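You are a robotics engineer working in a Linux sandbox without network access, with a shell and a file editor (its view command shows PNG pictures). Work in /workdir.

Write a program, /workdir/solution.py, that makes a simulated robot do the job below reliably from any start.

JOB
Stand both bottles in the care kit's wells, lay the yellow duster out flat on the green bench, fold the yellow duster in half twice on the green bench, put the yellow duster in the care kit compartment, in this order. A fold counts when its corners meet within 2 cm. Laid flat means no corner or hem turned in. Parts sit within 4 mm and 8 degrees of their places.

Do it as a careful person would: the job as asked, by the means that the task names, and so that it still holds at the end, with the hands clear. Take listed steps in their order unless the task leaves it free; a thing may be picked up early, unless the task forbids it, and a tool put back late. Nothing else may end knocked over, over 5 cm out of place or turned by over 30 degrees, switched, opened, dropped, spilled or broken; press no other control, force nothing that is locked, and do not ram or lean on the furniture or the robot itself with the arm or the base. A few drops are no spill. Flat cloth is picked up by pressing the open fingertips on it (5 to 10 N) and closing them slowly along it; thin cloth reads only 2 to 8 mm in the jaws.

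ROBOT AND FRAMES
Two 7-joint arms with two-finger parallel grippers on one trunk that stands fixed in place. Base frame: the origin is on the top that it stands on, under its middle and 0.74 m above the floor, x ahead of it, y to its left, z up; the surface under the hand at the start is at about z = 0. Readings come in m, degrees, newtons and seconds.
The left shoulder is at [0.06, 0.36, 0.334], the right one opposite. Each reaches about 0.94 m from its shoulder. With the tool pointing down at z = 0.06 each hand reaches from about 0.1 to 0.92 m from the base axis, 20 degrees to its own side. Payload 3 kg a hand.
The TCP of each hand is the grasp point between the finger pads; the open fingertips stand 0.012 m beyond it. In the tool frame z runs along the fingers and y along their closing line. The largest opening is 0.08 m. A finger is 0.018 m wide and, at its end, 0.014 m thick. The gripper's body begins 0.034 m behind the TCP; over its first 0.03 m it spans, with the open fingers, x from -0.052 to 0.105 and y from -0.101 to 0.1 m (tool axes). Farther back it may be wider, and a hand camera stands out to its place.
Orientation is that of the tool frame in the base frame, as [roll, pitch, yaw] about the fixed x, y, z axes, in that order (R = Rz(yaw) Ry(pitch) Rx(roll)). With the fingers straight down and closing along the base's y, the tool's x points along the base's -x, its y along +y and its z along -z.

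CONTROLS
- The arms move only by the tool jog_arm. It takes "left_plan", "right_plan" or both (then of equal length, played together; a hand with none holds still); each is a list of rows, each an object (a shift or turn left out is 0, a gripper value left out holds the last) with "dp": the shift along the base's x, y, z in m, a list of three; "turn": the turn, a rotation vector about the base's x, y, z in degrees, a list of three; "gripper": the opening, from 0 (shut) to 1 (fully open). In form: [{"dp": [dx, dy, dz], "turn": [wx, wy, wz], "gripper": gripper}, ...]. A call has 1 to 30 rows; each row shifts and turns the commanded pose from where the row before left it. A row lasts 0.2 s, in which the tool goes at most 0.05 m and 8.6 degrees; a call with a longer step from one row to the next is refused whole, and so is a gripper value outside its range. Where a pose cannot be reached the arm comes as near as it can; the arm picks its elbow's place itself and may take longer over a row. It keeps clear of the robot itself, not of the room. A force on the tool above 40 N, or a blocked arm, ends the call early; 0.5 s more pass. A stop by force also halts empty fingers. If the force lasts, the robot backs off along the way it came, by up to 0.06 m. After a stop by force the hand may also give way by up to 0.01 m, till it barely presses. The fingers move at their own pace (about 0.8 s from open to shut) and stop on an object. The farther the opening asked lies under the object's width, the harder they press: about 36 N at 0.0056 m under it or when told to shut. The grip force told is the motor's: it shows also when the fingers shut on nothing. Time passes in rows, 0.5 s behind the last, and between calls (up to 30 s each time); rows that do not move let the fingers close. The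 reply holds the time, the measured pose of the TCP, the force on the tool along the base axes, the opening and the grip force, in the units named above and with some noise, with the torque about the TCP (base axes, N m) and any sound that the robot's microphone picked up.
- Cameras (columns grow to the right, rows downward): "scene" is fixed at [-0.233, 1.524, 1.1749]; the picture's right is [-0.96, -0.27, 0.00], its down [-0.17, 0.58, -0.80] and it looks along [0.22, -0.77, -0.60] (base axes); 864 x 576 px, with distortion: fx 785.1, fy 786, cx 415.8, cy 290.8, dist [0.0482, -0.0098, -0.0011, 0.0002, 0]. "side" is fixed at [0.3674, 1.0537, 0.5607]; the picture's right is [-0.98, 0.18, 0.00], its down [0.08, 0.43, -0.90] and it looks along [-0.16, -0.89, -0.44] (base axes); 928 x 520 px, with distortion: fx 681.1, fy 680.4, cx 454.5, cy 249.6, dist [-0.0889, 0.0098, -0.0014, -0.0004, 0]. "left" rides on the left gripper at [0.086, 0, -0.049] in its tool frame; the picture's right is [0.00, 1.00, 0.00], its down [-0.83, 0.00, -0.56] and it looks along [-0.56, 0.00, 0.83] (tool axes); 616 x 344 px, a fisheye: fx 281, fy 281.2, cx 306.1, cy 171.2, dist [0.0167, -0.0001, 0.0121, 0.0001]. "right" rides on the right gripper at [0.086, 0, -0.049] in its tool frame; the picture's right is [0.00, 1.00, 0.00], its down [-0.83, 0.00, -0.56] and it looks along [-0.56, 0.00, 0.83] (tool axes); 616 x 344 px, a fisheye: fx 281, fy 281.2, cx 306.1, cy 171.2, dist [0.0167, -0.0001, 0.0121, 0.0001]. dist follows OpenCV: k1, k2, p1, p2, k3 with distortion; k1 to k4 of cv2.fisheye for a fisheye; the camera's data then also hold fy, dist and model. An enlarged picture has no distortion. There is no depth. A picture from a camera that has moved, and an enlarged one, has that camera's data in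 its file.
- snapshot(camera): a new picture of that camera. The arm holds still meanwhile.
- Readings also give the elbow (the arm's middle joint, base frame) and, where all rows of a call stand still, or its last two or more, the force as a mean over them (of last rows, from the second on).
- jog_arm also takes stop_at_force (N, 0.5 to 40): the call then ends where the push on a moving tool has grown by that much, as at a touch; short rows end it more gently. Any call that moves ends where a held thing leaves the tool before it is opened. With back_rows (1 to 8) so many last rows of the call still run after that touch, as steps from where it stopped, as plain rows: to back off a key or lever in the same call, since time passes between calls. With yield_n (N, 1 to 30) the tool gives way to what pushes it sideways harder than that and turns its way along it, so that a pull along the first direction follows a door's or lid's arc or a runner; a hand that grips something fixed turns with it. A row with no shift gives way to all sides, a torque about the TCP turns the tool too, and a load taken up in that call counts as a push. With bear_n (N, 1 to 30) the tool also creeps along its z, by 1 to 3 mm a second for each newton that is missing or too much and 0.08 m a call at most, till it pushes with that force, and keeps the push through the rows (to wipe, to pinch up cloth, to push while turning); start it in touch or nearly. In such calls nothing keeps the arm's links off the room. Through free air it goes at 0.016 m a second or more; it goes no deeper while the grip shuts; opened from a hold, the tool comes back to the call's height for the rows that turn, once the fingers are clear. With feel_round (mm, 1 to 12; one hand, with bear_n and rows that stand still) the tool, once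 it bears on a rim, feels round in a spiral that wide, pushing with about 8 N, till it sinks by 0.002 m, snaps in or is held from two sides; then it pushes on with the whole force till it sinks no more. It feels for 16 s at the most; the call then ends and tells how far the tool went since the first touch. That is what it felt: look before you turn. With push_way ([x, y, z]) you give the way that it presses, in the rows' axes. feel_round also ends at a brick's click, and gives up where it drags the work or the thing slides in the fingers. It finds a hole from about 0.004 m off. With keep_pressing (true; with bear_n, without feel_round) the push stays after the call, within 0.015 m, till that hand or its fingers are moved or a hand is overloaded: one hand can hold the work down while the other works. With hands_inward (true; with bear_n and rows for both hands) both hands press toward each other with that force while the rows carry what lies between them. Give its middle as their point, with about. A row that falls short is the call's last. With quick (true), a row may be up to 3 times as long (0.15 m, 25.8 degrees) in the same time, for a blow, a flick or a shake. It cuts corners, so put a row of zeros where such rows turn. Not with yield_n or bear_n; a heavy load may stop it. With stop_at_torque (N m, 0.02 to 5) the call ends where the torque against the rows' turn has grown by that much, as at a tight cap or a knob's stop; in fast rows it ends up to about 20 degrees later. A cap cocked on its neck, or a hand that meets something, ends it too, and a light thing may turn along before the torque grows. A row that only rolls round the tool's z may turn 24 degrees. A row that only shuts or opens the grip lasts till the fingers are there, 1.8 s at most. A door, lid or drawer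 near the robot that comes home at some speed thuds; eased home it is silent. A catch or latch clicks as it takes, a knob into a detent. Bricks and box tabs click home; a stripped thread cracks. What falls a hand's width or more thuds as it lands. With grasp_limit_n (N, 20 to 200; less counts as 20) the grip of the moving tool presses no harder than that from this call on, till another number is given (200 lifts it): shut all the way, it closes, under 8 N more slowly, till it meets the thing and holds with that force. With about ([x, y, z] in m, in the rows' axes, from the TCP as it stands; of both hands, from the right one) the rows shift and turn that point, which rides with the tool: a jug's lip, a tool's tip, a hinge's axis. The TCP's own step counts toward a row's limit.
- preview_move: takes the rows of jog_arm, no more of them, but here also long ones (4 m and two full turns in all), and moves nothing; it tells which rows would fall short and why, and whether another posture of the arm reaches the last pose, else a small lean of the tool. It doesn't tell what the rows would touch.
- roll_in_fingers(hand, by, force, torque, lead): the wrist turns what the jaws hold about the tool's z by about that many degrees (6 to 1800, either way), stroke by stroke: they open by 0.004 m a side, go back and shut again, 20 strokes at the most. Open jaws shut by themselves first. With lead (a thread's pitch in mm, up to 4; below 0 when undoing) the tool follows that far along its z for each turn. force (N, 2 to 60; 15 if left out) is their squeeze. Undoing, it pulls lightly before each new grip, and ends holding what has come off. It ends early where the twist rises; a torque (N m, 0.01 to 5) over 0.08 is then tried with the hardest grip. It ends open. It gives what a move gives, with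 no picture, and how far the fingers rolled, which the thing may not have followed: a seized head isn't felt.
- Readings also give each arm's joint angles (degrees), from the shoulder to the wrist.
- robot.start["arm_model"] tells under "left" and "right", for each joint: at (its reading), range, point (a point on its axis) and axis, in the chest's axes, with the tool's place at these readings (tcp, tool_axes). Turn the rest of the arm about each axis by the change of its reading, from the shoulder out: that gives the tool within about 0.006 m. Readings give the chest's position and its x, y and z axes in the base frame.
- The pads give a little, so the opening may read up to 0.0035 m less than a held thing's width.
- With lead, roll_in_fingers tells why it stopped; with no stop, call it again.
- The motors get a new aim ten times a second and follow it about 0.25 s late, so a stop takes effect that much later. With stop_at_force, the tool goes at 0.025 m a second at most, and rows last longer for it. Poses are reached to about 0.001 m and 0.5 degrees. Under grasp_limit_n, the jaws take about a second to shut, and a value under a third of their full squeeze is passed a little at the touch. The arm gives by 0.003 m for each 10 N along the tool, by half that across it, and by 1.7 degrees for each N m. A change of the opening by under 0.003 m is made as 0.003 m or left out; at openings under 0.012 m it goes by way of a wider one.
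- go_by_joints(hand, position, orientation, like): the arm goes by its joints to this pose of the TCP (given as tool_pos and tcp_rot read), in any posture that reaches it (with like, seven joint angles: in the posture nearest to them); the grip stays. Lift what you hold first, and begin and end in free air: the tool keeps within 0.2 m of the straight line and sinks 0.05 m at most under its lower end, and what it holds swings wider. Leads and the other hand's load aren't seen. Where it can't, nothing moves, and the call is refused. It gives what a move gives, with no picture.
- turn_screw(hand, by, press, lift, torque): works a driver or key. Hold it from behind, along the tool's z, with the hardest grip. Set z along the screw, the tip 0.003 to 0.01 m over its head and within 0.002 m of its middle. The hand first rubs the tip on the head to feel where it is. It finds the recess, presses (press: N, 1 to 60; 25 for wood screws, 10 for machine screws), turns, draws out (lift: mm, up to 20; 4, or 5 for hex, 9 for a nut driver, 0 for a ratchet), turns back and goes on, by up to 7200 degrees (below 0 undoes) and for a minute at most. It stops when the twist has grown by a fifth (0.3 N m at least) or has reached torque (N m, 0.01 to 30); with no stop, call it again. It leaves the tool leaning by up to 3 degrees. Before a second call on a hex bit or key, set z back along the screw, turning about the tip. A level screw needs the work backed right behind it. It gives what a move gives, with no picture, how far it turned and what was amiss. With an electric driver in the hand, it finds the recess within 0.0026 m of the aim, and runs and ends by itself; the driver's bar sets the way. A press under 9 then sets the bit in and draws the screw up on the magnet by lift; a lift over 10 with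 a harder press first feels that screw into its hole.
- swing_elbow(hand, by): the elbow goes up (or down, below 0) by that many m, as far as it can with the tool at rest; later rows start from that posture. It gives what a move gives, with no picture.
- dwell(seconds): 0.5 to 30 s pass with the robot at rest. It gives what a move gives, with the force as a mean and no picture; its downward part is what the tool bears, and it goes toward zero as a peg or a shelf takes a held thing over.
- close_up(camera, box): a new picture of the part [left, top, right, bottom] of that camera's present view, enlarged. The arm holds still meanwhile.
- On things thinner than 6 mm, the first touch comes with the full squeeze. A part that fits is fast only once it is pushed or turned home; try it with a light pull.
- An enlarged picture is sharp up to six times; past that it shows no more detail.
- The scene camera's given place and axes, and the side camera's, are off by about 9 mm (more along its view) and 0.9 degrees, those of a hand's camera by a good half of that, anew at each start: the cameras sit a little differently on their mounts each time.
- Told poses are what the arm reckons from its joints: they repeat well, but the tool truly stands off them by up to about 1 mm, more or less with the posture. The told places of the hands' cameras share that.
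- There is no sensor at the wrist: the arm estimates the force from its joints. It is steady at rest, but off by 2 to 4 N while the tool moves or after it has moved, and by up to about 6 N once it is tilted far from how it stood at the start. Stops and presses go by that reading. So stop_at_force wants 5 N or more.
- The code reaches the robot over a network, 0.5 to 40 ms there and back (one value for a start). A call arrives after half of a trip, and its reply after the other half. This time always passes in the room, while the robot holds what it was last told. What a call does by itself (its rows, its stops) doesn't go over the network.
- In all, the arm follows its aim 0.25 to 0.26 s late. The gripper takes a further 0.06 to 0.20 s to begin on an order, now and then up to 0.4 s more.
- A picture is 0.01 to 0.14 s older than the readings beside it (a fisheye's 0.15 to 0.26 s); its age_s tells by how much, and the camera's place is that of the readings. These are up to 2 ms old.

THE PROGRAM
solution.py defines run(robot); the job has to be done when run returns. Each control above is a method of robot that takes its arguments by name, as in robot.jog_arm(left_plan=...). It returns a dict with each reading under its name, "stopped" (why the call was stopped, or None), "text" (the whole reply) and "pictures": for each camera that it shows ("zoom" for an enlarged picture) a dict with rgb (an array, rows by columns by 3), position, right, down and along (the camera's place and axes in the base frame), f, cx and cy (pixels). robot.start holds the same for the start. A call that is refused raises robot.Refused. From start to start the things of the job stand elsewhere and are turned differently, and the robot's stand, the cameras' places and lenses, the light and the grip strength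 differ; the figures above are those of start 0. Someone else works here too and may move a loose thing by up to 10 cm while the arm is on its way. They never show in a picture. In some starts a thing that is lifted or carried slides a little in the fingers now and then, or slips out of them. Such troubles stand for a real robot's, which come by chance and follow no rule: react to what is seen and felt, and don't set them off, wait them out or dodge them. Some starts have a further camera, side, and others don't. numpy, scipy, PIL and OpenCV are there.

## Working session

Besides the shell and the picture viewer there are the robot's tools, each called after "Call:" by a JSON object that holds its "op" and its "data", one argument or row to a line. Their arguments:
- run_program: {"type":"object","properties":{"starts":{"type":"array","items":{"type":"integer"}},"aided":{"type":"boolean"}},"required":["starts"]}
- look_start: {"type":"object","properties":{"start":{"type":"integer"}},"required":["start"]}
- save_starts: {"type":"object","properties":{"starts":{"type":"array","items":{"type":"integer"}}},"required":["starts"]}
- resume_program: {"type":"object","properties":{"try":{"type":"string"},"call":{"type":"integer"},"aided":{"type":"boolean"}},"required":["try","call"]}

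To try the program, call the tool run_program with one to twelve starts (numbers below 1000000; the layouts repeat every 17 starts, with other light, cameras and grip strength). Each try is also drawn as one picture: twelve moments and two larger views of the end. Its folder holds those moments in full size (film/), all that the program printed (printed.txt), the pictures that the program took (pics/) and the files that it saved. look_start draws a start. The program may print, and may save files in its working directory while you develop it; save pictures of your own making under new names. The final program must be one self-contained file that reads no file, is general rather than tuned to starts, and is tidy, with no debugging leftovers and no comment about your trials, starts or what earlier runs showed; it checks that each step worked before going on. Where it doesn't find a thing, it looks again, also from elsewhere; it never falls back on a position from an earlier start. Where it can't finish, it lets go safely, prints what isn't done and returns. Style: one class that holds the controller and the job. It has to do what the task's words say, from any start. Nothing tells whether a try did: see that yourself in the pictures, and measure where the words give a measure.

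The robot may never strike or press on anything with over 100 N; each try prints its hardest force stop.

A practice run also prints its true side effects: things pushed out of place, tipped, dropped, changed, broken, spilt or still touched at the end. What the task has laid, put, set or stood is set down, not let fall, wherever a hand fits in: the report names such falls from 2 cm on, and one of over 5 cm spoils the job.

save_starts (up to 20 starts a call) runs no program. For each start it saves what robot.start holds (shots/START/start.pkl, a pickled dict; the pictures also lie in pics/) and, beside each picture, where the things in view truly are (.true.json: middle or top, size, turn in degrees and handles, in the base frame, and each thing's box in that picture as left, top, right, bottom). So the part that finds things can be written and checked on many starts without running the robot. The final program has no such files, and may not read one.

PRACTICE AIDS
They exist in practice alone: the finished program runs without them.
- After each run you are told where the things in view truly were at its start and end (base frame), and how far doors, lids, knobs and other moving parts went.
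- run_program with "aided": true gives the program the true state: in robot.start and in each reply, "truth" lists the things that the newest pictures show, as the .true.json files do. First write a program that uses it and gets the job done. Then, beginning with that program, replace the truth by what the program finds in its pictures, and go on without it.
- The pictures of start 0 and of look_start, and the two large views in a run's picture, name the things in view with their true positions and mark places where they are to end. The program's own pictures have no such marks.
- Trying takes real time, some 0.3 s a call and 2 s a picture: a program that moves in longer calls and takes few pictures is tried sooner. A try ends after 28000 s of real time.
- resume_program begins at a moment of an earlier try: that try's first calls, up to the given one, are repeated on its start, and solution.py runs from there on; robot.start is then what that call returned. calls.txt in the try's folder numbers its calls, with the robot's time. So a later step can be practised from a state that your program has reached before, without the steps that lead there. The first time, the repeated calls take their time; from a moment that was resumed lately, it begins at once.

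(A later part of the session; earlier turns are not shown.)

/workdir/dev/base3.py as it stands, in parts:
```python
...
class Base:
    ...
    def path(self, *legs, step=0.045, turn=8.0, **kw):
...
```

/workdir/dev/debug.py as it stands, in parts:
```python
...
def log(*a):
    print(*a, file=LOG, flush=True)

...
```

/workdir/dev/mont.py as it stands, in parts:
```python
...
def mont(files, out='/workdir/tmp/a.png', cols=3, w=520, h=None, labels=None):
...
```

View /workdir/tmp/a.png

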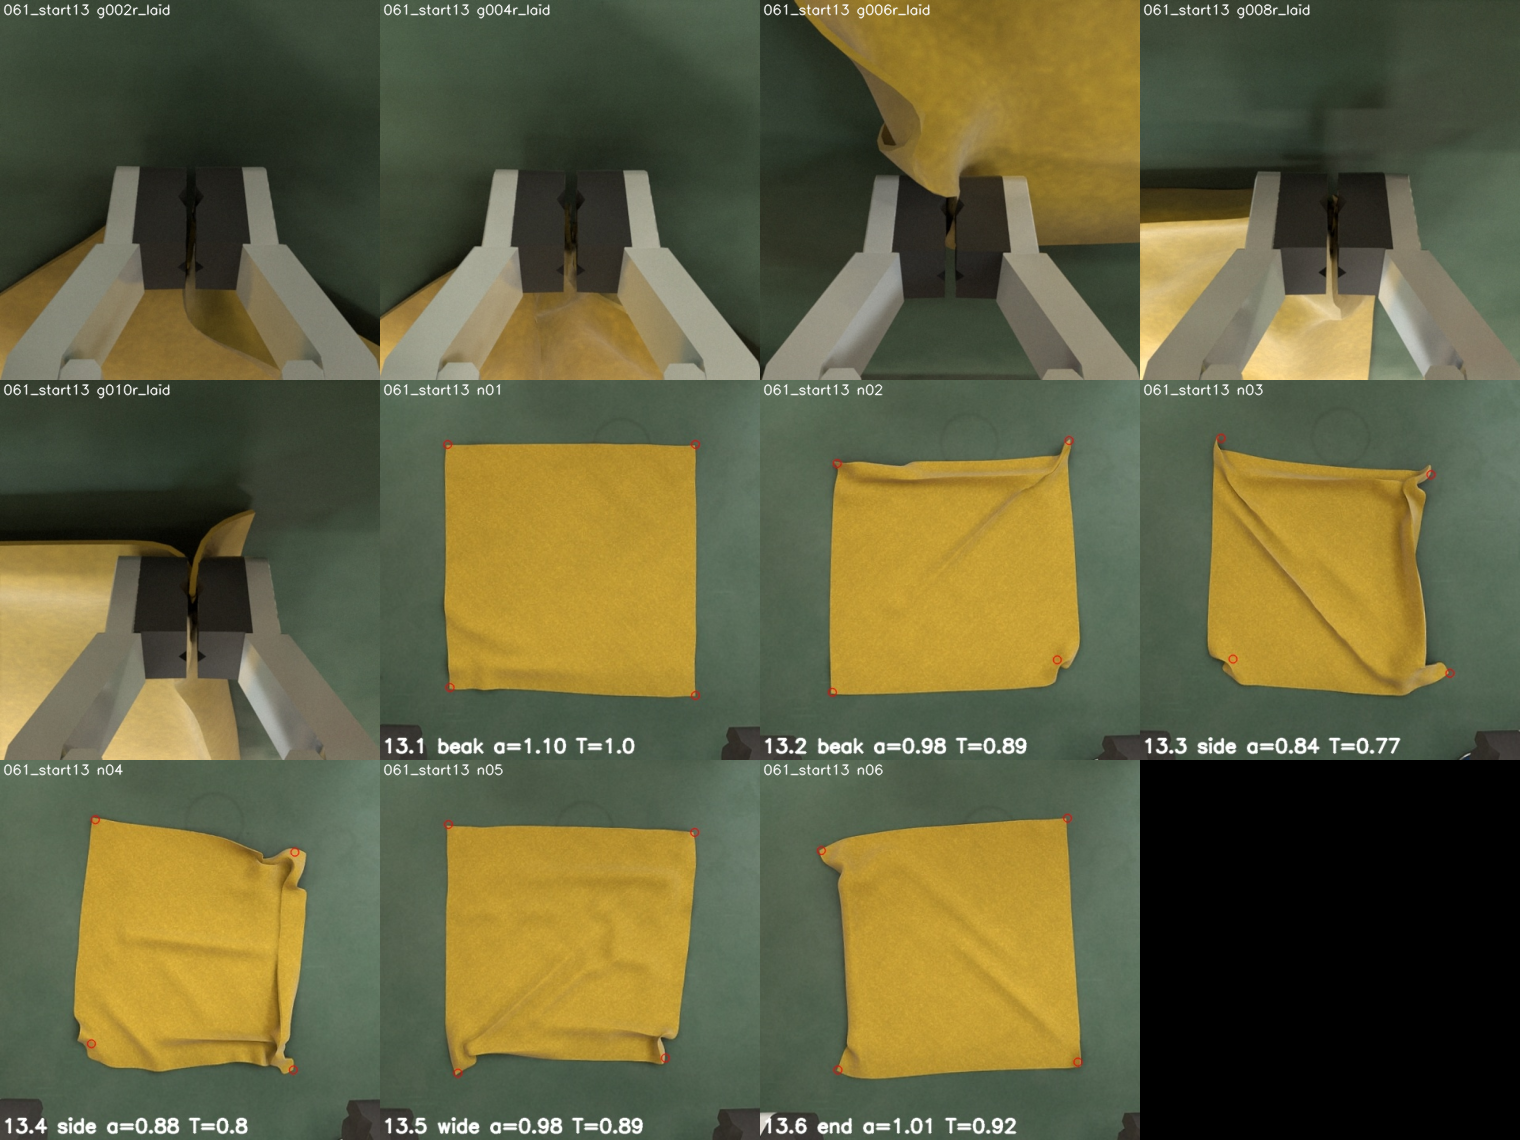

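```bash
cd /workdir && cat dev/seq.py dev/mont.py; ls runs | tr '\n' ' ' | cut -c1-1500; rm -f tmp/a.png; python3 dev/seq.py 'runs/017_start*'
```

```text
import sys,re,glob
for f in sorted(glob.glob(sys.argv[1]+'/log.txt'),key=lambda f:int(re.search(r'start(\d+)',f)[1])):
    out=[]
    for l in open(f):
        w=l.split()
        if l.startswith('RES note'): out.append(f"{w[3][:4]}:{w[6] if w[6]!='call' else w[5]}")
        elif l.startswith('RES trouble'): 
            t='!'+' '.join(w[2:])[:40]
            if not out or out[-1]!=t: out.append(t)
        elif 'left the tool' in l: out.append('SLIP')
    print(f.split('/')[1][4:],' '.join(out)[:int(sys.argv[2]) if len(sys.argv)>2 else 420])
import sys, glob, cv2, numpy as np, os
def mont(files, out='/workdir/tmp/a.png', cols=3, w=520, h=None, labels=None):
    ims = []
    for i, f in enumerate(files):
        im = cv2.imread(f) if isinstance(f, str) else f
        s = w / im.shape[1]
        if h: s = min(s, h / im.shape[0])
        im = cv2.resize(im, None, fx=s, fy=s, interpolation=cv2.INTER_AREA if s < 1 else cv2.INTER_CUBIC)
        lab = labels[i] if labels else ((f.split('/')[-3] if 'runs' in f and f.count('/') >= 3 else f.split('/')[-2])[-12:] + ' ' + os.path.basename(f)[:-4] if isinstance(f, str) else '')
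        cv2.putText(im, lab, (3, 14), 0, 0.45, (255, 255, 255), 1, cv2.LINE_AA)
        ims.append(im)
    rows = []
    for i in range(0, len(ims), cols):
        r = ims[i:i + cols]; H = max(m.shape[0] for m in r)
        row = np.zeros((H, w * cols, 3), np.uint8)
        for j, m in enumerate(r): row[:m.shape[0], j * w:j * w + m.shape[1]] = m[:, :w]
        rows.append(row)
    cv2.imwrite(out, np.vstack(rows))
if __name__ == '__main__':
    a = sys.argv[1:]
    cols, w = int(a[0]), int(a[1])
    mont([f for g in a[2:] for f in sorted(glob.glob(g))], cols=cols, w=w, h=w)
002_start0 003_start0 003_start10 003_start13 003_start5 004_start0 004_start13 004_start3 004_start4 004_start5 004_start6 004_start8 004_start9 005_start13 006_start13 007_start13 008_start13 009_start0 009_start1 009_start12 009_start15 009_start2 009_start3 009_start4 009_start5 009_start6 009_start7 009_start8 009_start9 010_start0 010_start11 010_start13 010_start14 010_start15 010_start16 010_start3 010_start4 010_start5 010_start6 010_start8 010_start9 011_start0 011_start1 011_start11 011_start14 011_start15 011_start2 011_start3 011_start4 011_start5 011_start6 011_start7 011_start9 012_start0 012_start1 012_start11 012_start12 012_start14 012_start2 012_start3 012_start4 012_start5 012_start6 012_start7 012_start9 013_start0 013_start1 013_start11 013_start13 013_start14 013_start2 013_start3 013_start4 013_start5 013_start6 013_start7 013_start9 014_start13 015_start13 016_start13 017_start0 017_start1 017_start10 017_start11 017_start12 017_start15 017_start16 017_start3 017_start4 017_start5 017_start6 017_start8 018_start13 019_start13 020_start13 021_start13 022_start13 023_start13 024_start13 025_start13 026_start13 027_start13 028_start13 029_start13 030_start13 031_start13 032_start13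 033_start13 034_start13 035_start13 036_start13 037_start13 038_start13 039_start13 040_start13 041_start13 042_start13 043_start13 044_start13 045_start13 046_start13 047_start13 048_start13 049_start13 050_start13 051_start13 052_start13 053_start13 054_start13 055_start13 0
start0 hang:0.15 tips:0.24 hem:0.31 hem:0.62 hang:0.51 tips:0.3 hang:0.42 tips:0.32 hem:0.49 hang:0.47 tips:0.28 hem:0.41 hang:0.46 tips:0.3 hang:0.39 tips:0.28 hang:0.43 tips:0.34 hang:0.5 tips:0.25
start1 SLIP hang:0.18 hem:0.33 !the arms are in each other's way
start3 hang:0.16 tips:0.27 hem:0.53 corn:0.75 SLIP !a move fell short: out of reach hang:0.34 tips:0.46 hang:0.46 tips:0.32 hem:0.47 !a move fell short: out of reach hang:0.24 tips:0.32 hem:0.39 hang:0.17 tips:0.23 hang:0.37 tips:0.24 hang:0.38 tips:0.23 hang:0.45
start4 hang:0.17 tips:0.25 hang:0.3 tips:0.24 hem:0.29 hem:0.5 fram:0.87 fram:0.78 corn:0.75 fram:0.71 fram:0.72 fram:0.73 hem:0.71 !a move fell short: out of reach hem:0.71 !a move fell short: out of reach hem:0.71 !a move fell short: out of reach hem:0.71 !a move fell short: out of reach hem:0.71 !a move fell short: out of reach hem:0.71 !a move fell short: out of reach hem:0.71 !a move fell short: out of reach hem:0.71 !
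start5 SLIP SLIP !the white polish bottle is not in its we hang:0.15 tips:0.3 hem:0.43 hang:0.17 tips:0.27 hem:0.31 hang:0.37 tips:0.26 hem:0.33 corn:0.63 hang:0.22 tips:0.25 hem:0.5 !a move fell short: out of reach hang:0.27 tips:0.22 hem:0.58
start6 SLIP SLIP hang:0.17 tips:0.25 hem:0.38 corn:0.89 FLAT:0.98 fold:0.98 F1:0.47 corn:0.47 hem:0.53 SLIP hem:0.57 hem:0.53 corn:0.57 hang:0.26 tips:0.26 hang:0.25 tips:0.28 hem:0.3
start8 hang:0.18 tips:0.37 corn:0.49 corn:0.92 corn:0.9 corn:0.95 FLAT:1.0 fold:1.0 F1:0.45 corn:0.45 corn:0.53 hang:0.19 tips:0.31 hem:0.27 hem:0.29 !a move fell short: out of reach hem:0.29 !a move fell short: out of reach hem:0.29 !a move fell short: out of reach hem:0.29 hang:0.28 tips:0.27
start10 hang:0.18 tips:0.3 hem:0.42 hang:0.28 tips:0.46 hem:0.46 hem:0.42 hang:0.45 tips:0.45 hem:0.43 hang:0.25 tips:0.28 hang:0.26 tips:0.32 hang:0.36 tips:0.36 hang:0.4 tips:0.26 hem:0.44
start11 hang:0.17 hem:0.4 hang:0.39 tips:0.31 hem:0.38 fram:0.9 corn:0.87 fram:0.9 corn:0.95 fram:0.89 corn:0.86 corn:0.99 FLAT:0.97 fold:0.97 F1:0.46 corn:0.46
start12 SLIP SLIP SLIP !the white polish bottle is not in its we hang:0.16 tips:0.26 hang:0.28 tips:0.3 hem:0.52 hem:0.5 hang:0.22 tips:0.36 hem:0.33 hang:0.23 hang:0.2 tips:0.24 hang:0.5 tips:0.27 hem:0.48 hem:0.23 hem:0.45
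start15 hang:0.19 hang:0.2 tips:0.24 hem:0.47 fram:0.75 hem:0.77 corn:0.8 hem:0.87 hem:0.75 hem:0.79 fram:0.8 corn:0.82 fram:0.84 fram:0.83 fram:0.71 corn:0.7
start16 hang:0.16 tips:0.28 hem:0.43 hang:0.22 tips:0.37 hang:0.38 tips:0.25 hem:0.49 corn:0.83 corn:0.96 fram:0.96 corn:0.95 FLAT:1.0 fold:1.0 F1:0.49 corn:0.49 corn:0.55 hem:0.53
```

View /workdir/tmp/a.png

```text
The path /workdir/tmp/a.png does not exist. Please provide a valid path.
```

```bash
cd /workdir && python3 - <<'EOF'
import sys,glob,re
sys.path.insert(0,'dev')
from mont import mont
files=[]
for s in (4,8,11,15,16,6):
    L=[l.split() for l in open(f'runs/017_start{s}/log.txt') if l.startswith('RES note')]
    sel=[int(w[2]) for w in L if float(w[6])>0.74 and w[3]!='fold']
    files+=[f'runs/017_start{s}/n{k:02d}.jpg' for k in sel[:9]]
print(len(files))
mont(files,cols=7,w=230,h=230,labels=['']*len(files))
EOF
```

```text
32
```

View /workdir/tmp/a.png

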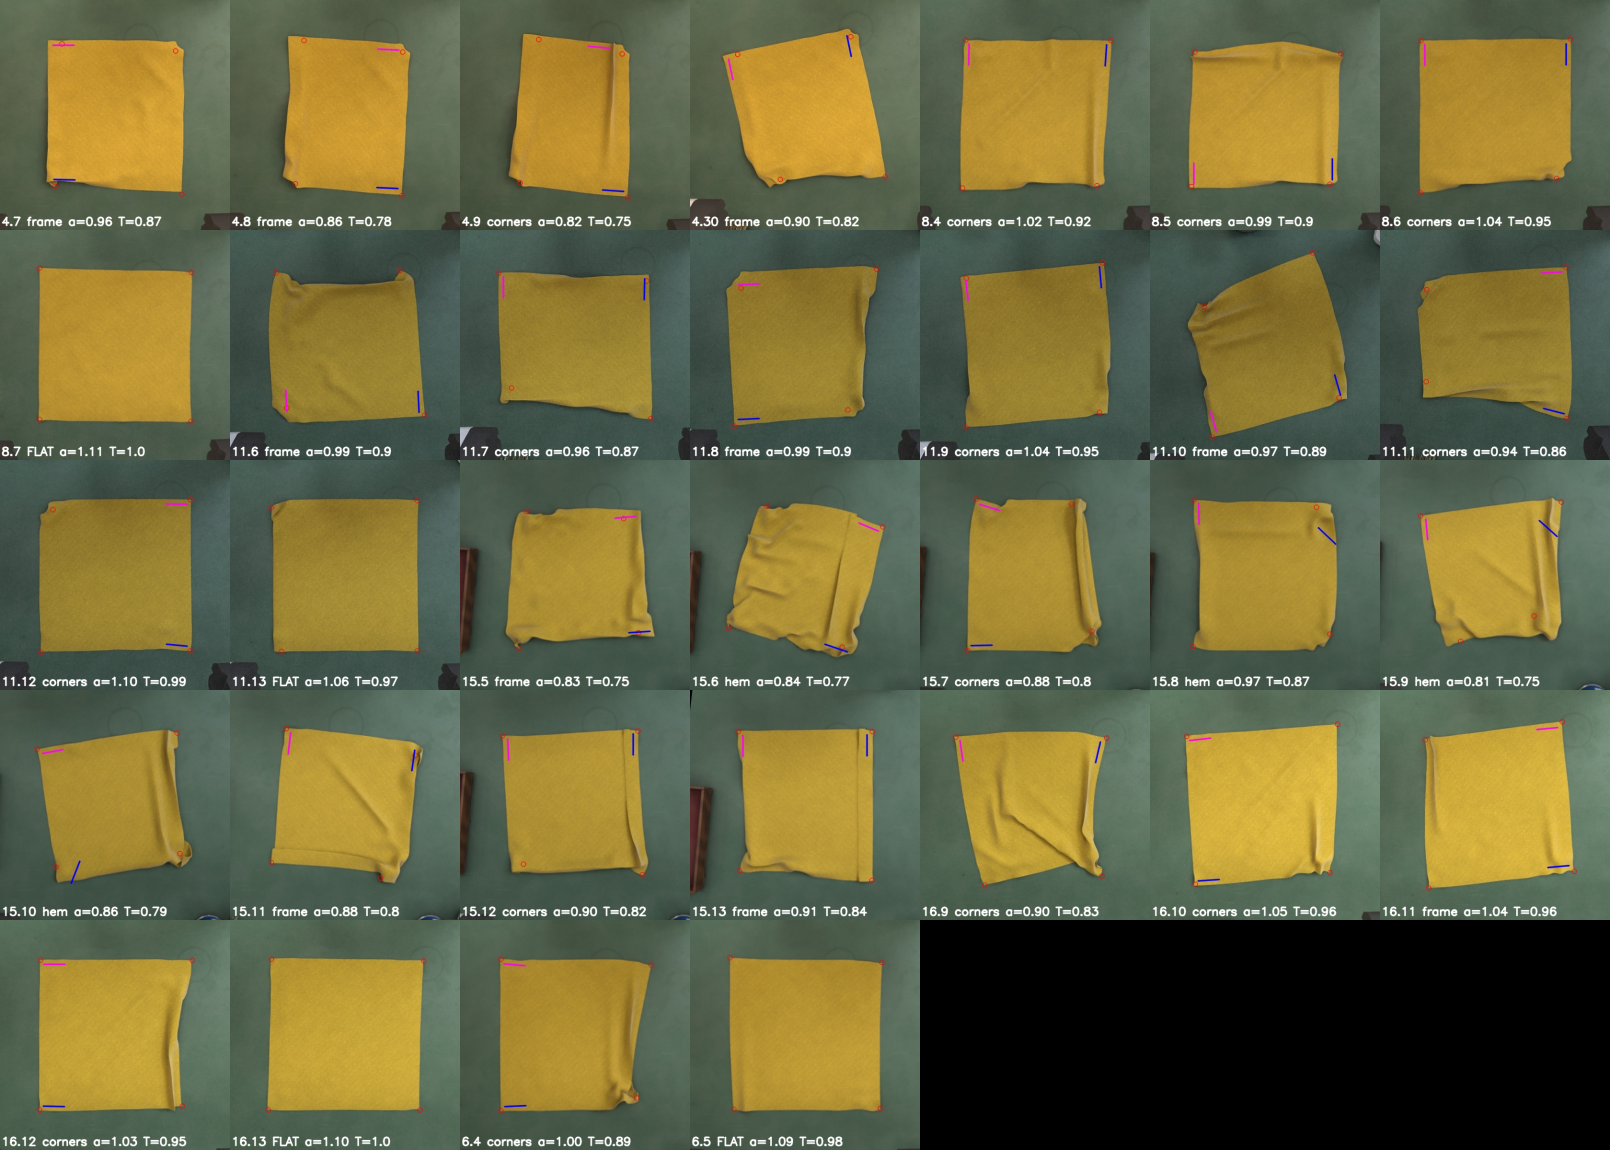

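```bash
cd /workdir && python3 - <<'EOF'
import sys,glob,re
sys.path.insert(0,'dev')
from mont import mont
files=[]
for s,a in ((0,1),(3,5),(5,2),(10,2),(12,2),(16,2)):
    files+=[f'runs/017_start{s}/n{k:02d}.jpg' for k in range(a,a+8)]
import cv2
mont([cv2.imread(f) for f in files],cols=8,w=215,h=215,labels=['']*len(files))
EOF
```

```text
(no output)
```

View /workdir/tmp/a.png

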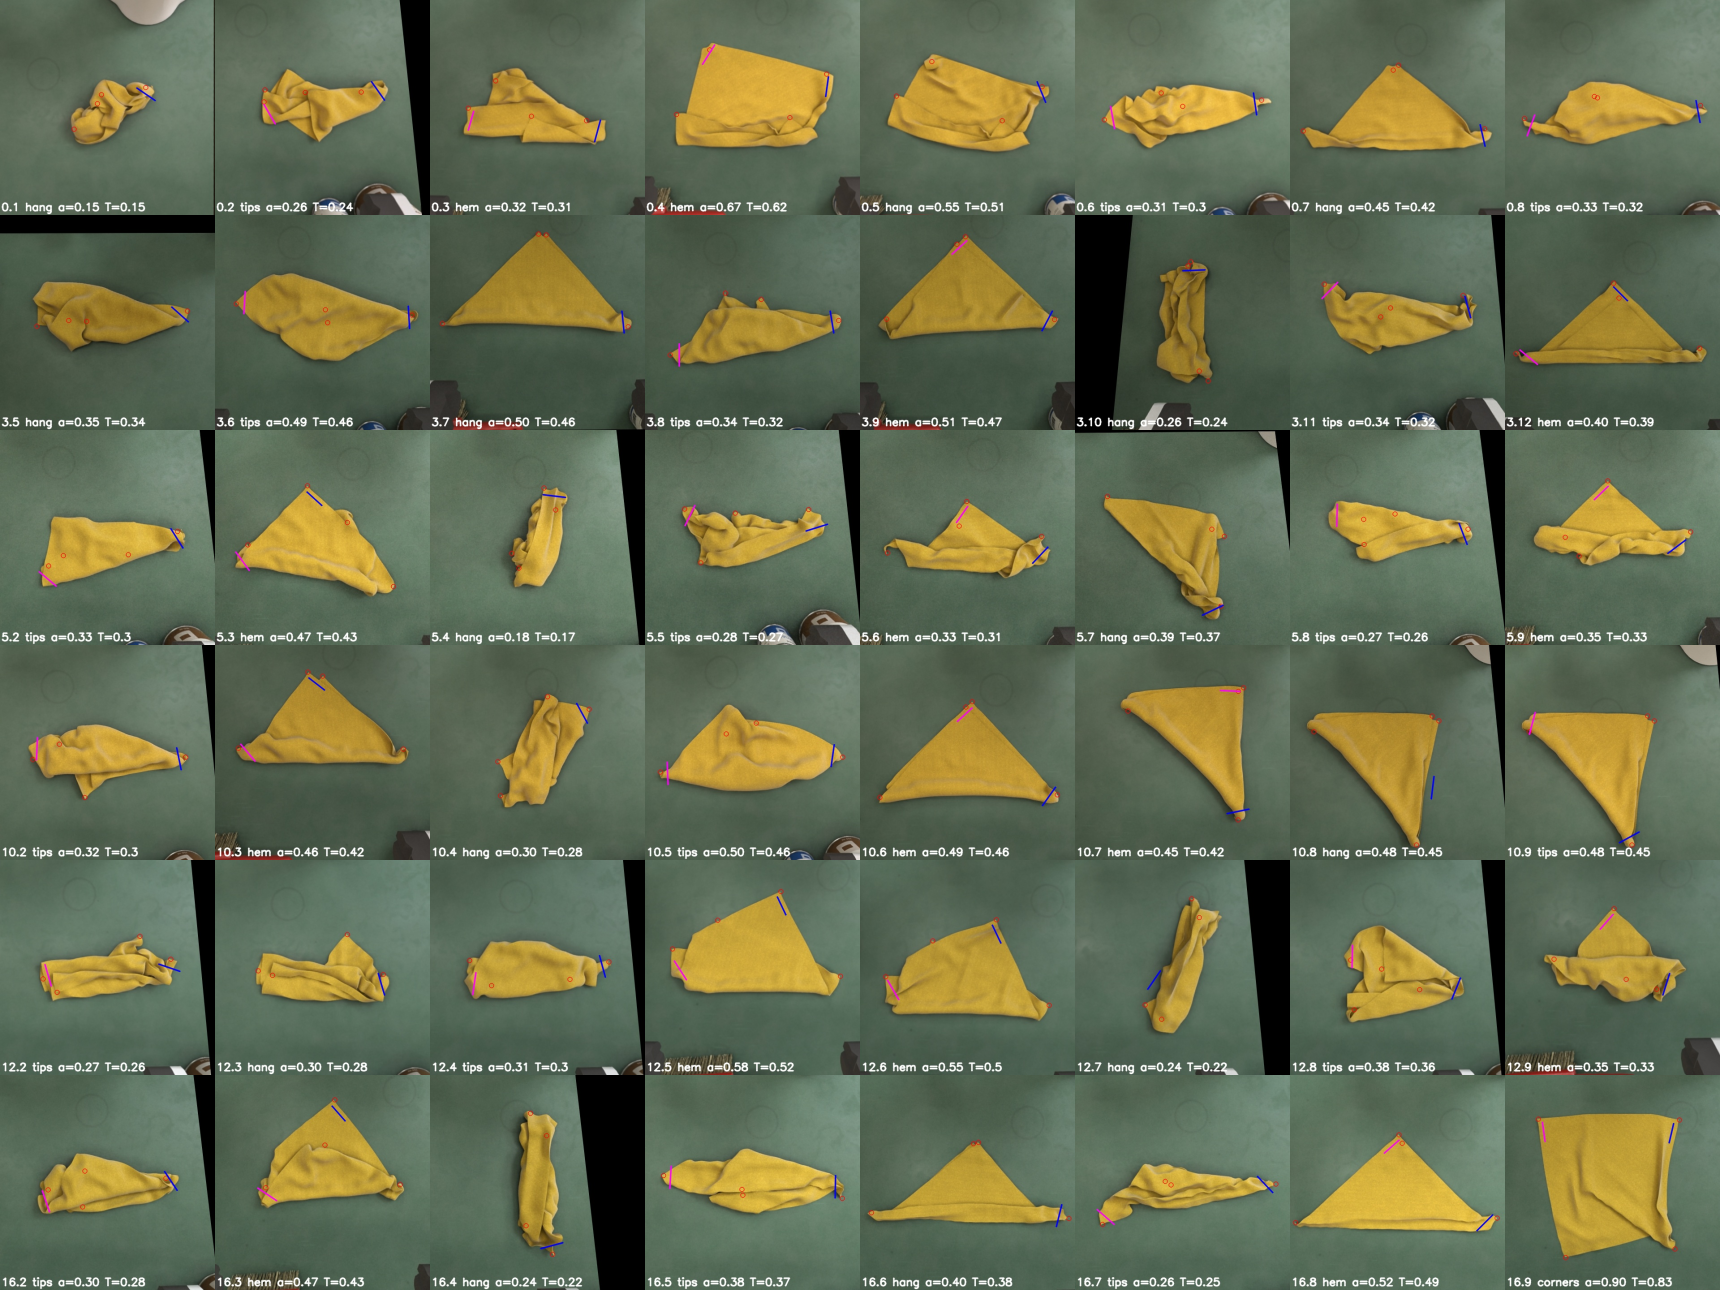

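```bash
cd /workdir && for p in "5 3" "5 6" "5 9" "12 5" "16 3" "0 4" "3 9" "10 3" "16 8"; do set -- $p; echo "== $p"; awk -v n=$2 '$1=="RES"&&$2=="note"{on=($3==n)} on' runs/017_start$1/log.txt | grep -E "RES|!!" | grep -v MOVED | cut -c1-230 | head -6; done
```

```text
== 5 3
RES note 3 hem 2.3 0.471 0.43 call 88 rt 376
  !! stopped in row 5 (left hand): the force on the tool changed by as much as was asked; the commanded pose now lies on the row's line, as far along as the tool got [] q=[55.1, 22.8, -2.5, 150.6, 8.6, 6.6, 2.6] [32.3, 25.0, -1.1,
RES pinch 0 {'left': (0.0025, 21.0, array([  0.321,   0.04 , -41.51 ,   0.   ,   0.044])), 'right': (0.0032, 21.1, array([  0.46 ,  -0.121, -53.317,   0.   ,   0.05 ]))}
  !! None ['left hand out of reach, approached as far as the arm can: row 10 (row 10: the arm would meet the other arm; short by 0.012 m and 2.0 degrees)'] q=[48.3, -36.0, -11.5, 155.8, -1.0, 71.7, 25.5] [0.7, 25.3, 51.9, 99.2, -1
== 5 6
RES note 6 hem 2.0 0.326 0.31 call 123 rt 668
  !! stopped in row 5 (right hand): the force on the tool changed by as much as was asked; the commanded pose now lies on the row's line, as far along as the tool got [] q=[19.3, 21.6, -2.9, 149.6, 8.1, 9.1, 55.4] [41.7, 33.7, 10.
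  !! stopped in row 5 (left hand): the force on the tool changed by as much as was asked; the commanded pose now lies on the row's line, as far along as the tool got [] q=[18.4, 23.2, -1.9, 149.2, 8.7, 7.6, 54.8] [41.6, 33.7, 10.7
RES pinch 0 {'right': (0.0, 16.4, array([ 0.376,  0.079, 54.476,  0.   ,  0.044])), 'left': (0.004, 21.0, array([ 0.467,  0.253, 46.78 ,  0.   ,  0.05 ]))}
  !! stopped in row 5 (right hand): the force on the tool changed by as much as was asked; the commanded pose now lies on the row's line, as far along as the tool got [] q=[19.9, 23.3, -3.4, 148.9, 8.1, 8.0, 55.6] [41.2, 33.7, 10.
RES pinch 1 {'right': (0.0088, 20.5, array([ 0.381,  0.075, 54.476,  0.   ,  0.056]))}
== 5 9
RES note 9 hem 1.3 0.353 0.33 call 177 rt 1011
  !! stopped in row 5 (right hand): the force on the tool changed by as much as was asked; the commanded pose now lies on the row's line, as far along as the tool got [] q=[34.9, 23.2, -11.4, 146.6, 22.4, 11.8, 39.5] [45.0, 30.2, 
  !! stopped in row 5 (left hand): the force on the tool changed by as much as was asked; the commanded pose now lies on the row's line, as far along as the tool got [] q=[33.6, 24.9, -10.0, 145.9, 23.4, 10.7, 38.6] [45.0, 30.1, 7
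RES pinch 0 {'right': (0.0025, 20.7, array([ 0.349,  0.05 , 44.317,  0.   ,  0.044])), 'left': (0.0068, 8.5, array([ 0.47 ,  0.219, 36.79 ,  0.   ,  0.05 ]))}
  !! stopped in row 8 (right hand): the force on the tool changed by as much as was asked; the commanded pose now lies on the row's line, as far along as the tool got [] q=[47.5, 30.8, -0.3, 73.8, 5.2, 84.5, 28.2] [30.1, -42.2, 22
RES stretch 0.207 0.235 [-2.5, -0.7, -1.4] [4.1, -2.0, 0.9]
== 12 5
RES note 5 hem 2.3 0.576 0.52 call 121 rt 685
  !! stopped in row 5 (left hand): the force on the tool changed by as much as was asked; the commanded pose now lies on the row's line, as far along as the tool got [] q=[45.1, 19.4, 0.7, 160.4, 4.5, 0.1, -22.7] [19.8, 25.2, 8.9,
  !! stopped in row 5 (right hand): the force on the tool changed by as much as was asked; the commanded pose now lies on the row's line, as far along as the tool got [] q=[45.0, 19.4, 0.8, 160.4, 4.5, 0.1, -22.7] [20.6, 26.8, 8.0
RES pinch 0 {'left': (0.0024, 43.9, array([  0.312,   0.109, -64.025,   0.   ,   0.044])), 'right': (0.0027, 44.1, array([  0.456,  -0.117, -57.589,   0.   ,   0.05 ]))}
  !! stopped in row 1 (left hand): the force on the tool passed its limit at 40 N (the readings are from after the stop); the commanded pose is now the measured one [] q=[45.6, 19.3, 0.4, 160.2, 4.4, 0.4, -22.5] [10.5, 28.0, 15.7,
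== 16 3
RES note 3 hem 2.7 0.465 0.43 call 61 rt 362
  !! stopped in row 5 (left hand): the force on the tool changed by as much as was asked; the commanded pose now lies on the row's line, as far along as the tool got [] q=[53.1, 19.6, -0.6, 159.7, 11.8, 0.6, -9.3] [38.5, 28.3, -2.
  !! stopped in row 5 (right hand): the force on the tool changed by as much as was asked; the commanded pose now lies on the row's line, as far along as the tool got [] q=[53.1, 19.6, -0.6, 159.7, 11.8, 0.6, -9.4] [38.3, 29.9, -2
  !! stopped in row 1 (left hand): the force on the tool passed its limit at 40 N (the readings are from after the stop); the commanded pose is now the measured one [] q=[52.7, 19.6, -0.4, 159.5, 11.7, 0.9, -9.4] [38.2, 29.8, -2.6
  !! stopped in row 2 (left hand): the force on the tool passed its limit at 40 N (the readings are from after the stop); the commanded pose is now the measured one [] q=[52.8, 19.4, -0.5, 159.5, 11.7, 1.0, -9.4] [38.2, 29.8, -2.6
RES pinch 0 {'left': (0.0027, 14.4, array([  0.292,   0.088, -49.948,   0.   ,   0.044])), 'right': (0.0061, 19.8, array([  0.473,  -0.072, -34.05 ,   0.   ,   0.05 ]))}
== 0 4
RES note 4 hem 2.2 0.671 0.62 call 79 rt 529
  !! stopped in row 5 (left hand): the force on the tool changed by as much as was asked; the commanded pose now lies on the row's line, as far along as the tool got [] q=[25.4, 20.4, -3.0, 156.8, 21.5, 2.7, -95.9] [36.4, 24.2, 10
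RES pinch 0 {'left': (0.003, 4.1, array([  0.417,   0.25 , -96.684,   0.   ,   0.044])), 'right': (0.0, 2.1, array([ 0.345, -0.015, 57.701,  0.   ,  0.05 ]))}
RES pinch 1 {'right': (0.0, 28.1, array([ 0.35 , -0.018, 57.701,  0.   ,  0.062]))}
RES pinch 2 {'right': (0.0, 28.2, array([ 0.355, -0.021, 57.701,  0.   ,  0.074]))}
== 3 9
RES note 9 hem 1.3 0.514 0.47 call 157 rt 889
  !! stopped in row 5 (right hand): the force on the tool changed by as much as was asked; the commanded pose now lies on the row's line, as far along as the tool got [] q=[-121.9, -27.6, 146.6, 146.6, 57.5, 17.4, 33.8] [47.4, 28.
RES pinch 0 {'right': (0.0053, 2.4, array([ 0.296,  0.065, 42.258,  0.   ,  0.044])), 'left': (0.0035, 26.8, array([ 0.46 ,  0.261, 62.222,  0.   ,  0.05 ]))}
  !! stopped in row 15 (left hand): the arm was blocked (arm near the other arm); the commanded pose is now the measured one [] q=[-102.7, -18.6, 140.7, 98.6, 16.6, 70.1, 54.3] [32.4, -39.7, 18.8, 153.0, 6.8, 71.3, 42.8]
  !! None ['left hand out of reach, approached as far as the arm can: row 5 (row 5: the arm would meet the other arm; short by 0.004 m and 0.0 degrees)'] q=[-120.8, -31.3, 163.5, 109.7, 15.0, 41.5, 54.8] [31.5, -7.3, 20.1, 166.3, 
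  !! None ['left hand out of reach, approached as far as the arm can: row 1 (row 1: the arm would meet the other arm; short by 0.028 m and 0.0 degrees)'] q=[-120.7, -31.7, 163.4, 109.7, 15.2, 41.2, 54.6] [31.1, 0.0, 19.7, 165.6, 1
== 10 3
RES note 3 hem 2.1 0.456 0.42 call 60 rt 353
  !! stopped in row 5 (left hand): the force on the tool changed by as much as was asked; the commanded pose now lies on the row's line, as far along as the tool got [] q=[58.8, 20.9, -5.0, 155.6, 22.8, 4.1, -6.4] [36.4, 27.3, -1.
RES pinch 0 {'left': (0.0024, 38.1, array([  0.311,   0.077, -37.819,   0.   ,   0.044])), 'right': (0.0038, 38.0, array([  0.465,  -0.076, -49.578,   0.   ,   0.05 ]))}
  !! None ['left hand out of reach, approached as far as the arm can: row 7 (row 7: the arm would meet the other arm; short by 0.011 m and 2.0 degrees)'] q=[60.5, -31.5, -21.8, 159.5, -7.6, 61.0, 26.2] [2.2, 19.2, 45.6, 111.1, -13
== 16 8
RES note 8 hem 1.2 0.521 0.49 call 128 rt 780
RES pinch 0 {'right': (0.0024, 37.4, array([ 0.291,  0.081, 41.404,  0.   ,  0.044])), 'left': (0.0099, 36.6, array([ 0.461,  0.289, 45.181,  0.   ,  0.05 ]))}
  !! stopped in row 6 (left hand): the force on the tool changed by as much as was asked; the commanded pose now lies on the row's line, as far along as the tool got [] q=[13.5, 34.7, 45.7, 80.3, -24.9, 75.3, 54.4] [21.8, -42.7, 1
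RES stretch 0.268 0.284 [-4.2, 0.9, 0.0] [0.6, -0.9, 1.6]
  !! stopped in row 4 (left hand): the force on the tool changed by as much as was asked; the commanded pose now lies on the row's line, as far along as the tool got [] q=[-11.0, 34.5, 27.7, 130.2, -41.0, 23.7, 45.3] [39.9, 40.1, 
```

```bash
cd /workdir && grep -vE "MOVED|truth" runs/060_start13/log.txt | tail -22 | cut -c1-330; cat dev/e_study_turn.py | head -70
```

```text
  #25 go_by_joints rt=114 t=365.4
   swing left [ 0.43   0.03   0.378  0.    26.     0.     0.08 ] [ 35.537   2.318   0.    107.113  14.77   92.146  33.262] [34.8, 2.3, 0.8, 107.3, 14.7, 91.9, 33.5] [ 0.    -0.    -0.     0.177 -0.1   -0.093 -0.032] None
  #26 jog_arm rt=115 t=366.5 | l1 [0.43, 0.0301, 0.3776] F=[-0.4, 1.9, -0.1] o=0.08 g=0.1 | r1 [0.4997, -0.3698, 0.2997] F=[1.0, -1.7, 0.4] o=0.08 g=0.1
  #27 close_up rt=117 t=None
RES RESULT beak  d01 d23 d12 d30 d02 d13 [280. 269.  65.  55. 317. 238.] [0.104 0.316] 0.62
RES note 2 beak 0 0.224 0.21 call 27 rt 117
RES cost 4.502917581057548
  #28 go_by_joints rt=120 t=369.2
   swing left [ 0.5    0.37   0.3   48.047  0.     0.     0.08 ] [ -1.298 -16.284   0.    141.375  -0.005  54.911  46.75 ] [-1.4, -16.3, 0.1, 141.5, 0.3, 54.8, 46.7] [-0.    -0.    -0.001  0.053  0.1    0.1    0.   ] None
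RES refused it found no way there; nothing moved right [  0.245   0.299   0.1   138.047   0.      0.      0.064] [ 74.343  40.275   0.     94.957  -0.004  44.766 -63.703] [-1.6, -10.7, 0.4, 133.8, -0.2, 66.9, -1.0]
  #29 go_by_joints rt=121 t=370.4
   swing right [ 0.5  -0.37  0.36  0.   10.    0.    0.08] [ -1.206 -13.714  -0.    127.772  -0.219  75.937  -1.138] [-1.6, -13.9, 0.4, 127.9, -0.2, 75.9, -1.0] [-0.     0.     0.    -0.091 -0.1    0.099  0.   ] None
RES refused it found no way there; nothing moved right [  0.245   0.299   0.1   138.047   0.      0.      0.064] [ 74.343  40.275   0.     94.957  -0.004  44.766 -63.703] [-1.6, -13.9, 0.4, 127.9, -0.2, 75.9, -1.0]
  #30 go_by_joints rt=123 t=371.6
   swing right [ 0.5  -0.37  0.42  0.   10.    0.    0.08] [ -1.2   -15.102  -0.    120.329  -0.212  84.77   -1.166] [-1.6, -15.2, 0.3, 120.4, -0.2, 84.7, -1.1] [-0.     0.     0.    -0.191 -0.1    0.099  0.   ] None
RES refused it found no way there; nothing moved right [  0.245   0.299   0.1   138.047   0.      0.      0.064] [ 74.343  40.275   0.     94.957  -0.004  44.766 -63.703] [-1.6, -15.2, 0.3, 120.4, -0.2, 84.7, -1.1]
  #31 go_by_joints rt=124 t=372.9
   swing right [ 0.5  -0.37  0.48  0.   10.    0.    0.08] [ -1.193 -14.868   0.    111.332  -0.211  93.532  -1.193] [-1.5, -14.9, 0.3, 111.4, -0.2, 93.4, -1.1] [ 0.     0.    -0.    -0.091 -0.1    0.099  0.   ] None
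RES refused it found no way there; nothing moved right [  0.245   0.299   0.1   138.047   0.      0.      0.064] [ 74.343  40.275   0.     94.957  -0.004  44.766 -63.703] [-1.5, -14.9, 0.3, 111.4, -0.2, 93.4, -1.1]
  #32 go_by_joints rt=127 t=375.2
   swing right [ 0.372 -0.036  0.3   69.023  0.     0.     0.072] [ 46.088 -14.487   0.    139.599  -0.002  54.886 -22.935] [46.5, -14.5, -0.3, 139.6, -0.5, 54.9, -22.4] [-0.    -0.    -0.    -0.123  0.2    0.3    0.008] None
RES refused it found no way there; nothing moved right [  0.245   0.299   0.1   138.047   0.      0.      0.064] [ 74.343  40.275   0.     94.957  -0.004  44.766 -63.703] [46.5, -14.5, -0.3, 139.6, -0.5, 54.9, -22.4]

def variant():
    import os, re
    return int(re.search(r'(\d+)_start', os.getcwd()).group(1)) if re.search(r'(\d+)_start', os.getcwd()) else 0

def side(j, tag, save=True, hands=(RIGHT,), width=150, z=None):
    j.peeks = getattr(j, 'peeks', 0) + 1
    j.move({h: j.aim[h] for h in HANDS}, {'rows': 1})
    for hand in hands:
        p = j.measured(hand); q = p[:3].copy(); q[2] = q[2] - 0.012 if z is None else z
        v = j.picture(hand, q, width)
        if save: cv2.imwrite(f'g{j.peeks:03d}{hand[0]}_{tag}.jpg', v['rgb'][..., ::-1])
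    p = j.measured(RIGHT)
    C = np.array(j.robot.truth['yellow duster']['own_corners'])
    D = np.linalg.norm(C[:, None] - C, axis=2).max()
    log('RES side', tag, np.round((C - [p[0], p[1], 0]) * 1000).astype(int).tolist(), round(D * 1000), p[:3], [j.state[h + '_opening'] for h in HANDS], round(time.time() - j.robot.t0))
    return C

def run(robot):
    j = resumed(robot); j.peeking = False
    V = [dict(w=0.048, inset=0.008, roll=0), dict(w=0.048, inset=0.003, roll=2), dict(w=0.022, inset=-0.001, roll=6)][0]
    log('RES variant', V)
    d = j.see_duster()
    C = np.array(j.robot.truth['yellow duster']['own_corners'])
    O = d['outline']; f = d['frame']; y1 = np.sort(f[:, 1])[2:].mean()
    far, near = C[C[:, 0] < 0.4], C[C[:, 0] > 0.4]
    log('RES corners', near, far, f)
    F = np.array([-1.0, 0]); w = V['w']
    band = O[(O[:, 1] > y1 - 0.035) & (O[:, 1] < y1 - 0.01)]
    ends = {RIGHT: np.array([near[:, 0].max() + 0.001, near[:, 1].max() + 0.011]), LEFT: np.array([band[:, 0].max() - 0.001, y1 - 0.024])}
    goal = {RIGHT: np.array([far[:, 0].mean(), far[:, 1].mean() + 0.011]), LEFT: np.array([band[:, 0].min() + 0.002, y1 - 0.024])}
    up = {h: pose_of(ends[h] + F * (w / 2 + V['inset']), 0.014, -90 * SIDE[h], -18, 0, w) for h in HANDS}
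    poses = {h: tipped(p, -F, V['roll']) for h, p in up.items()}
    j.travel(j.above(poses, 0.05))
    pressed = j.press(poses, 0.016, 0.002)
    def closing(share):
        return {h: changed(p, xy=p[:2] + F * w / 2 * share, opening=w * (1 - share)) for h, p in pressed.items()}
    j.move(closing(0.25), closing(0.5), closing(0.7), closing(1), {'rows': 2})
    up = {h: changed(p, xy=p[:2] + F * w / 2) for h, p in up.items()}
    def at(dx, z, tip, opening=0.0):
        return {h: tipped(changed(p, xy=goal[h] + F * dx, z=z, opening=opening), F, tip) for h, p in up.items()}
    j.move(at(-0.255, 0.05, 0), step=0.012)
    j.move(at(-0.22, 0.09, 0), at(-0.16, 0.11, -15), at(-0.11, 0.085, -22), at(-0.08, 0.055, -25), at(-0.076, 0.045, -25), step=0.025)
    j.move(at(-0.07, 0.045, -25, 0.018), at(-0.062, 0.043, -20, 0.03), {'rows': 1}, at(-0.07, 0.1, -20, 0.03))
    C = side(j, 'up', hands=HANDS, width=160, z=0.01)
    tipx = max(C[0, 0], C[3, 0])
    for y in (C[0, 1] + 0.025, y1 - 0.035):
        def spread(opening, z):
            roll = np.degrees(np.arcsin(0.0008 / (opening + 0.014)))
            return {RIGHT: tipped(pose_of((tipx + 0.03 - opening / 2, y), z, 90, 0, 0, opening), F, -roll)}
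        j.travel(spread(0.008, 0.05))
        z = j.press(spread(0.008, 0.03), 0.016, 0.002)[RIGHT][2]
        side(j, 'anchor', width=200)
        for part in ((0.016, 0.024, 0.032), (0.04, 0.048), (0.056, 0.064), (0.072, 0.08)):
            j.move(*(spread(o, z) for o in part), {'rows': 1})
            log('RES force', [(j.state[h + '_wrist_force'], j.state[h + '_torque']) for h in HANDS])
            side(j, 'wipe', width=260)
        j.move(spread(0.08, 0.05))
    j.duster_place = np.array([0.33, 0.035])
    j.see_duster()
    report(j, 'F2')
```

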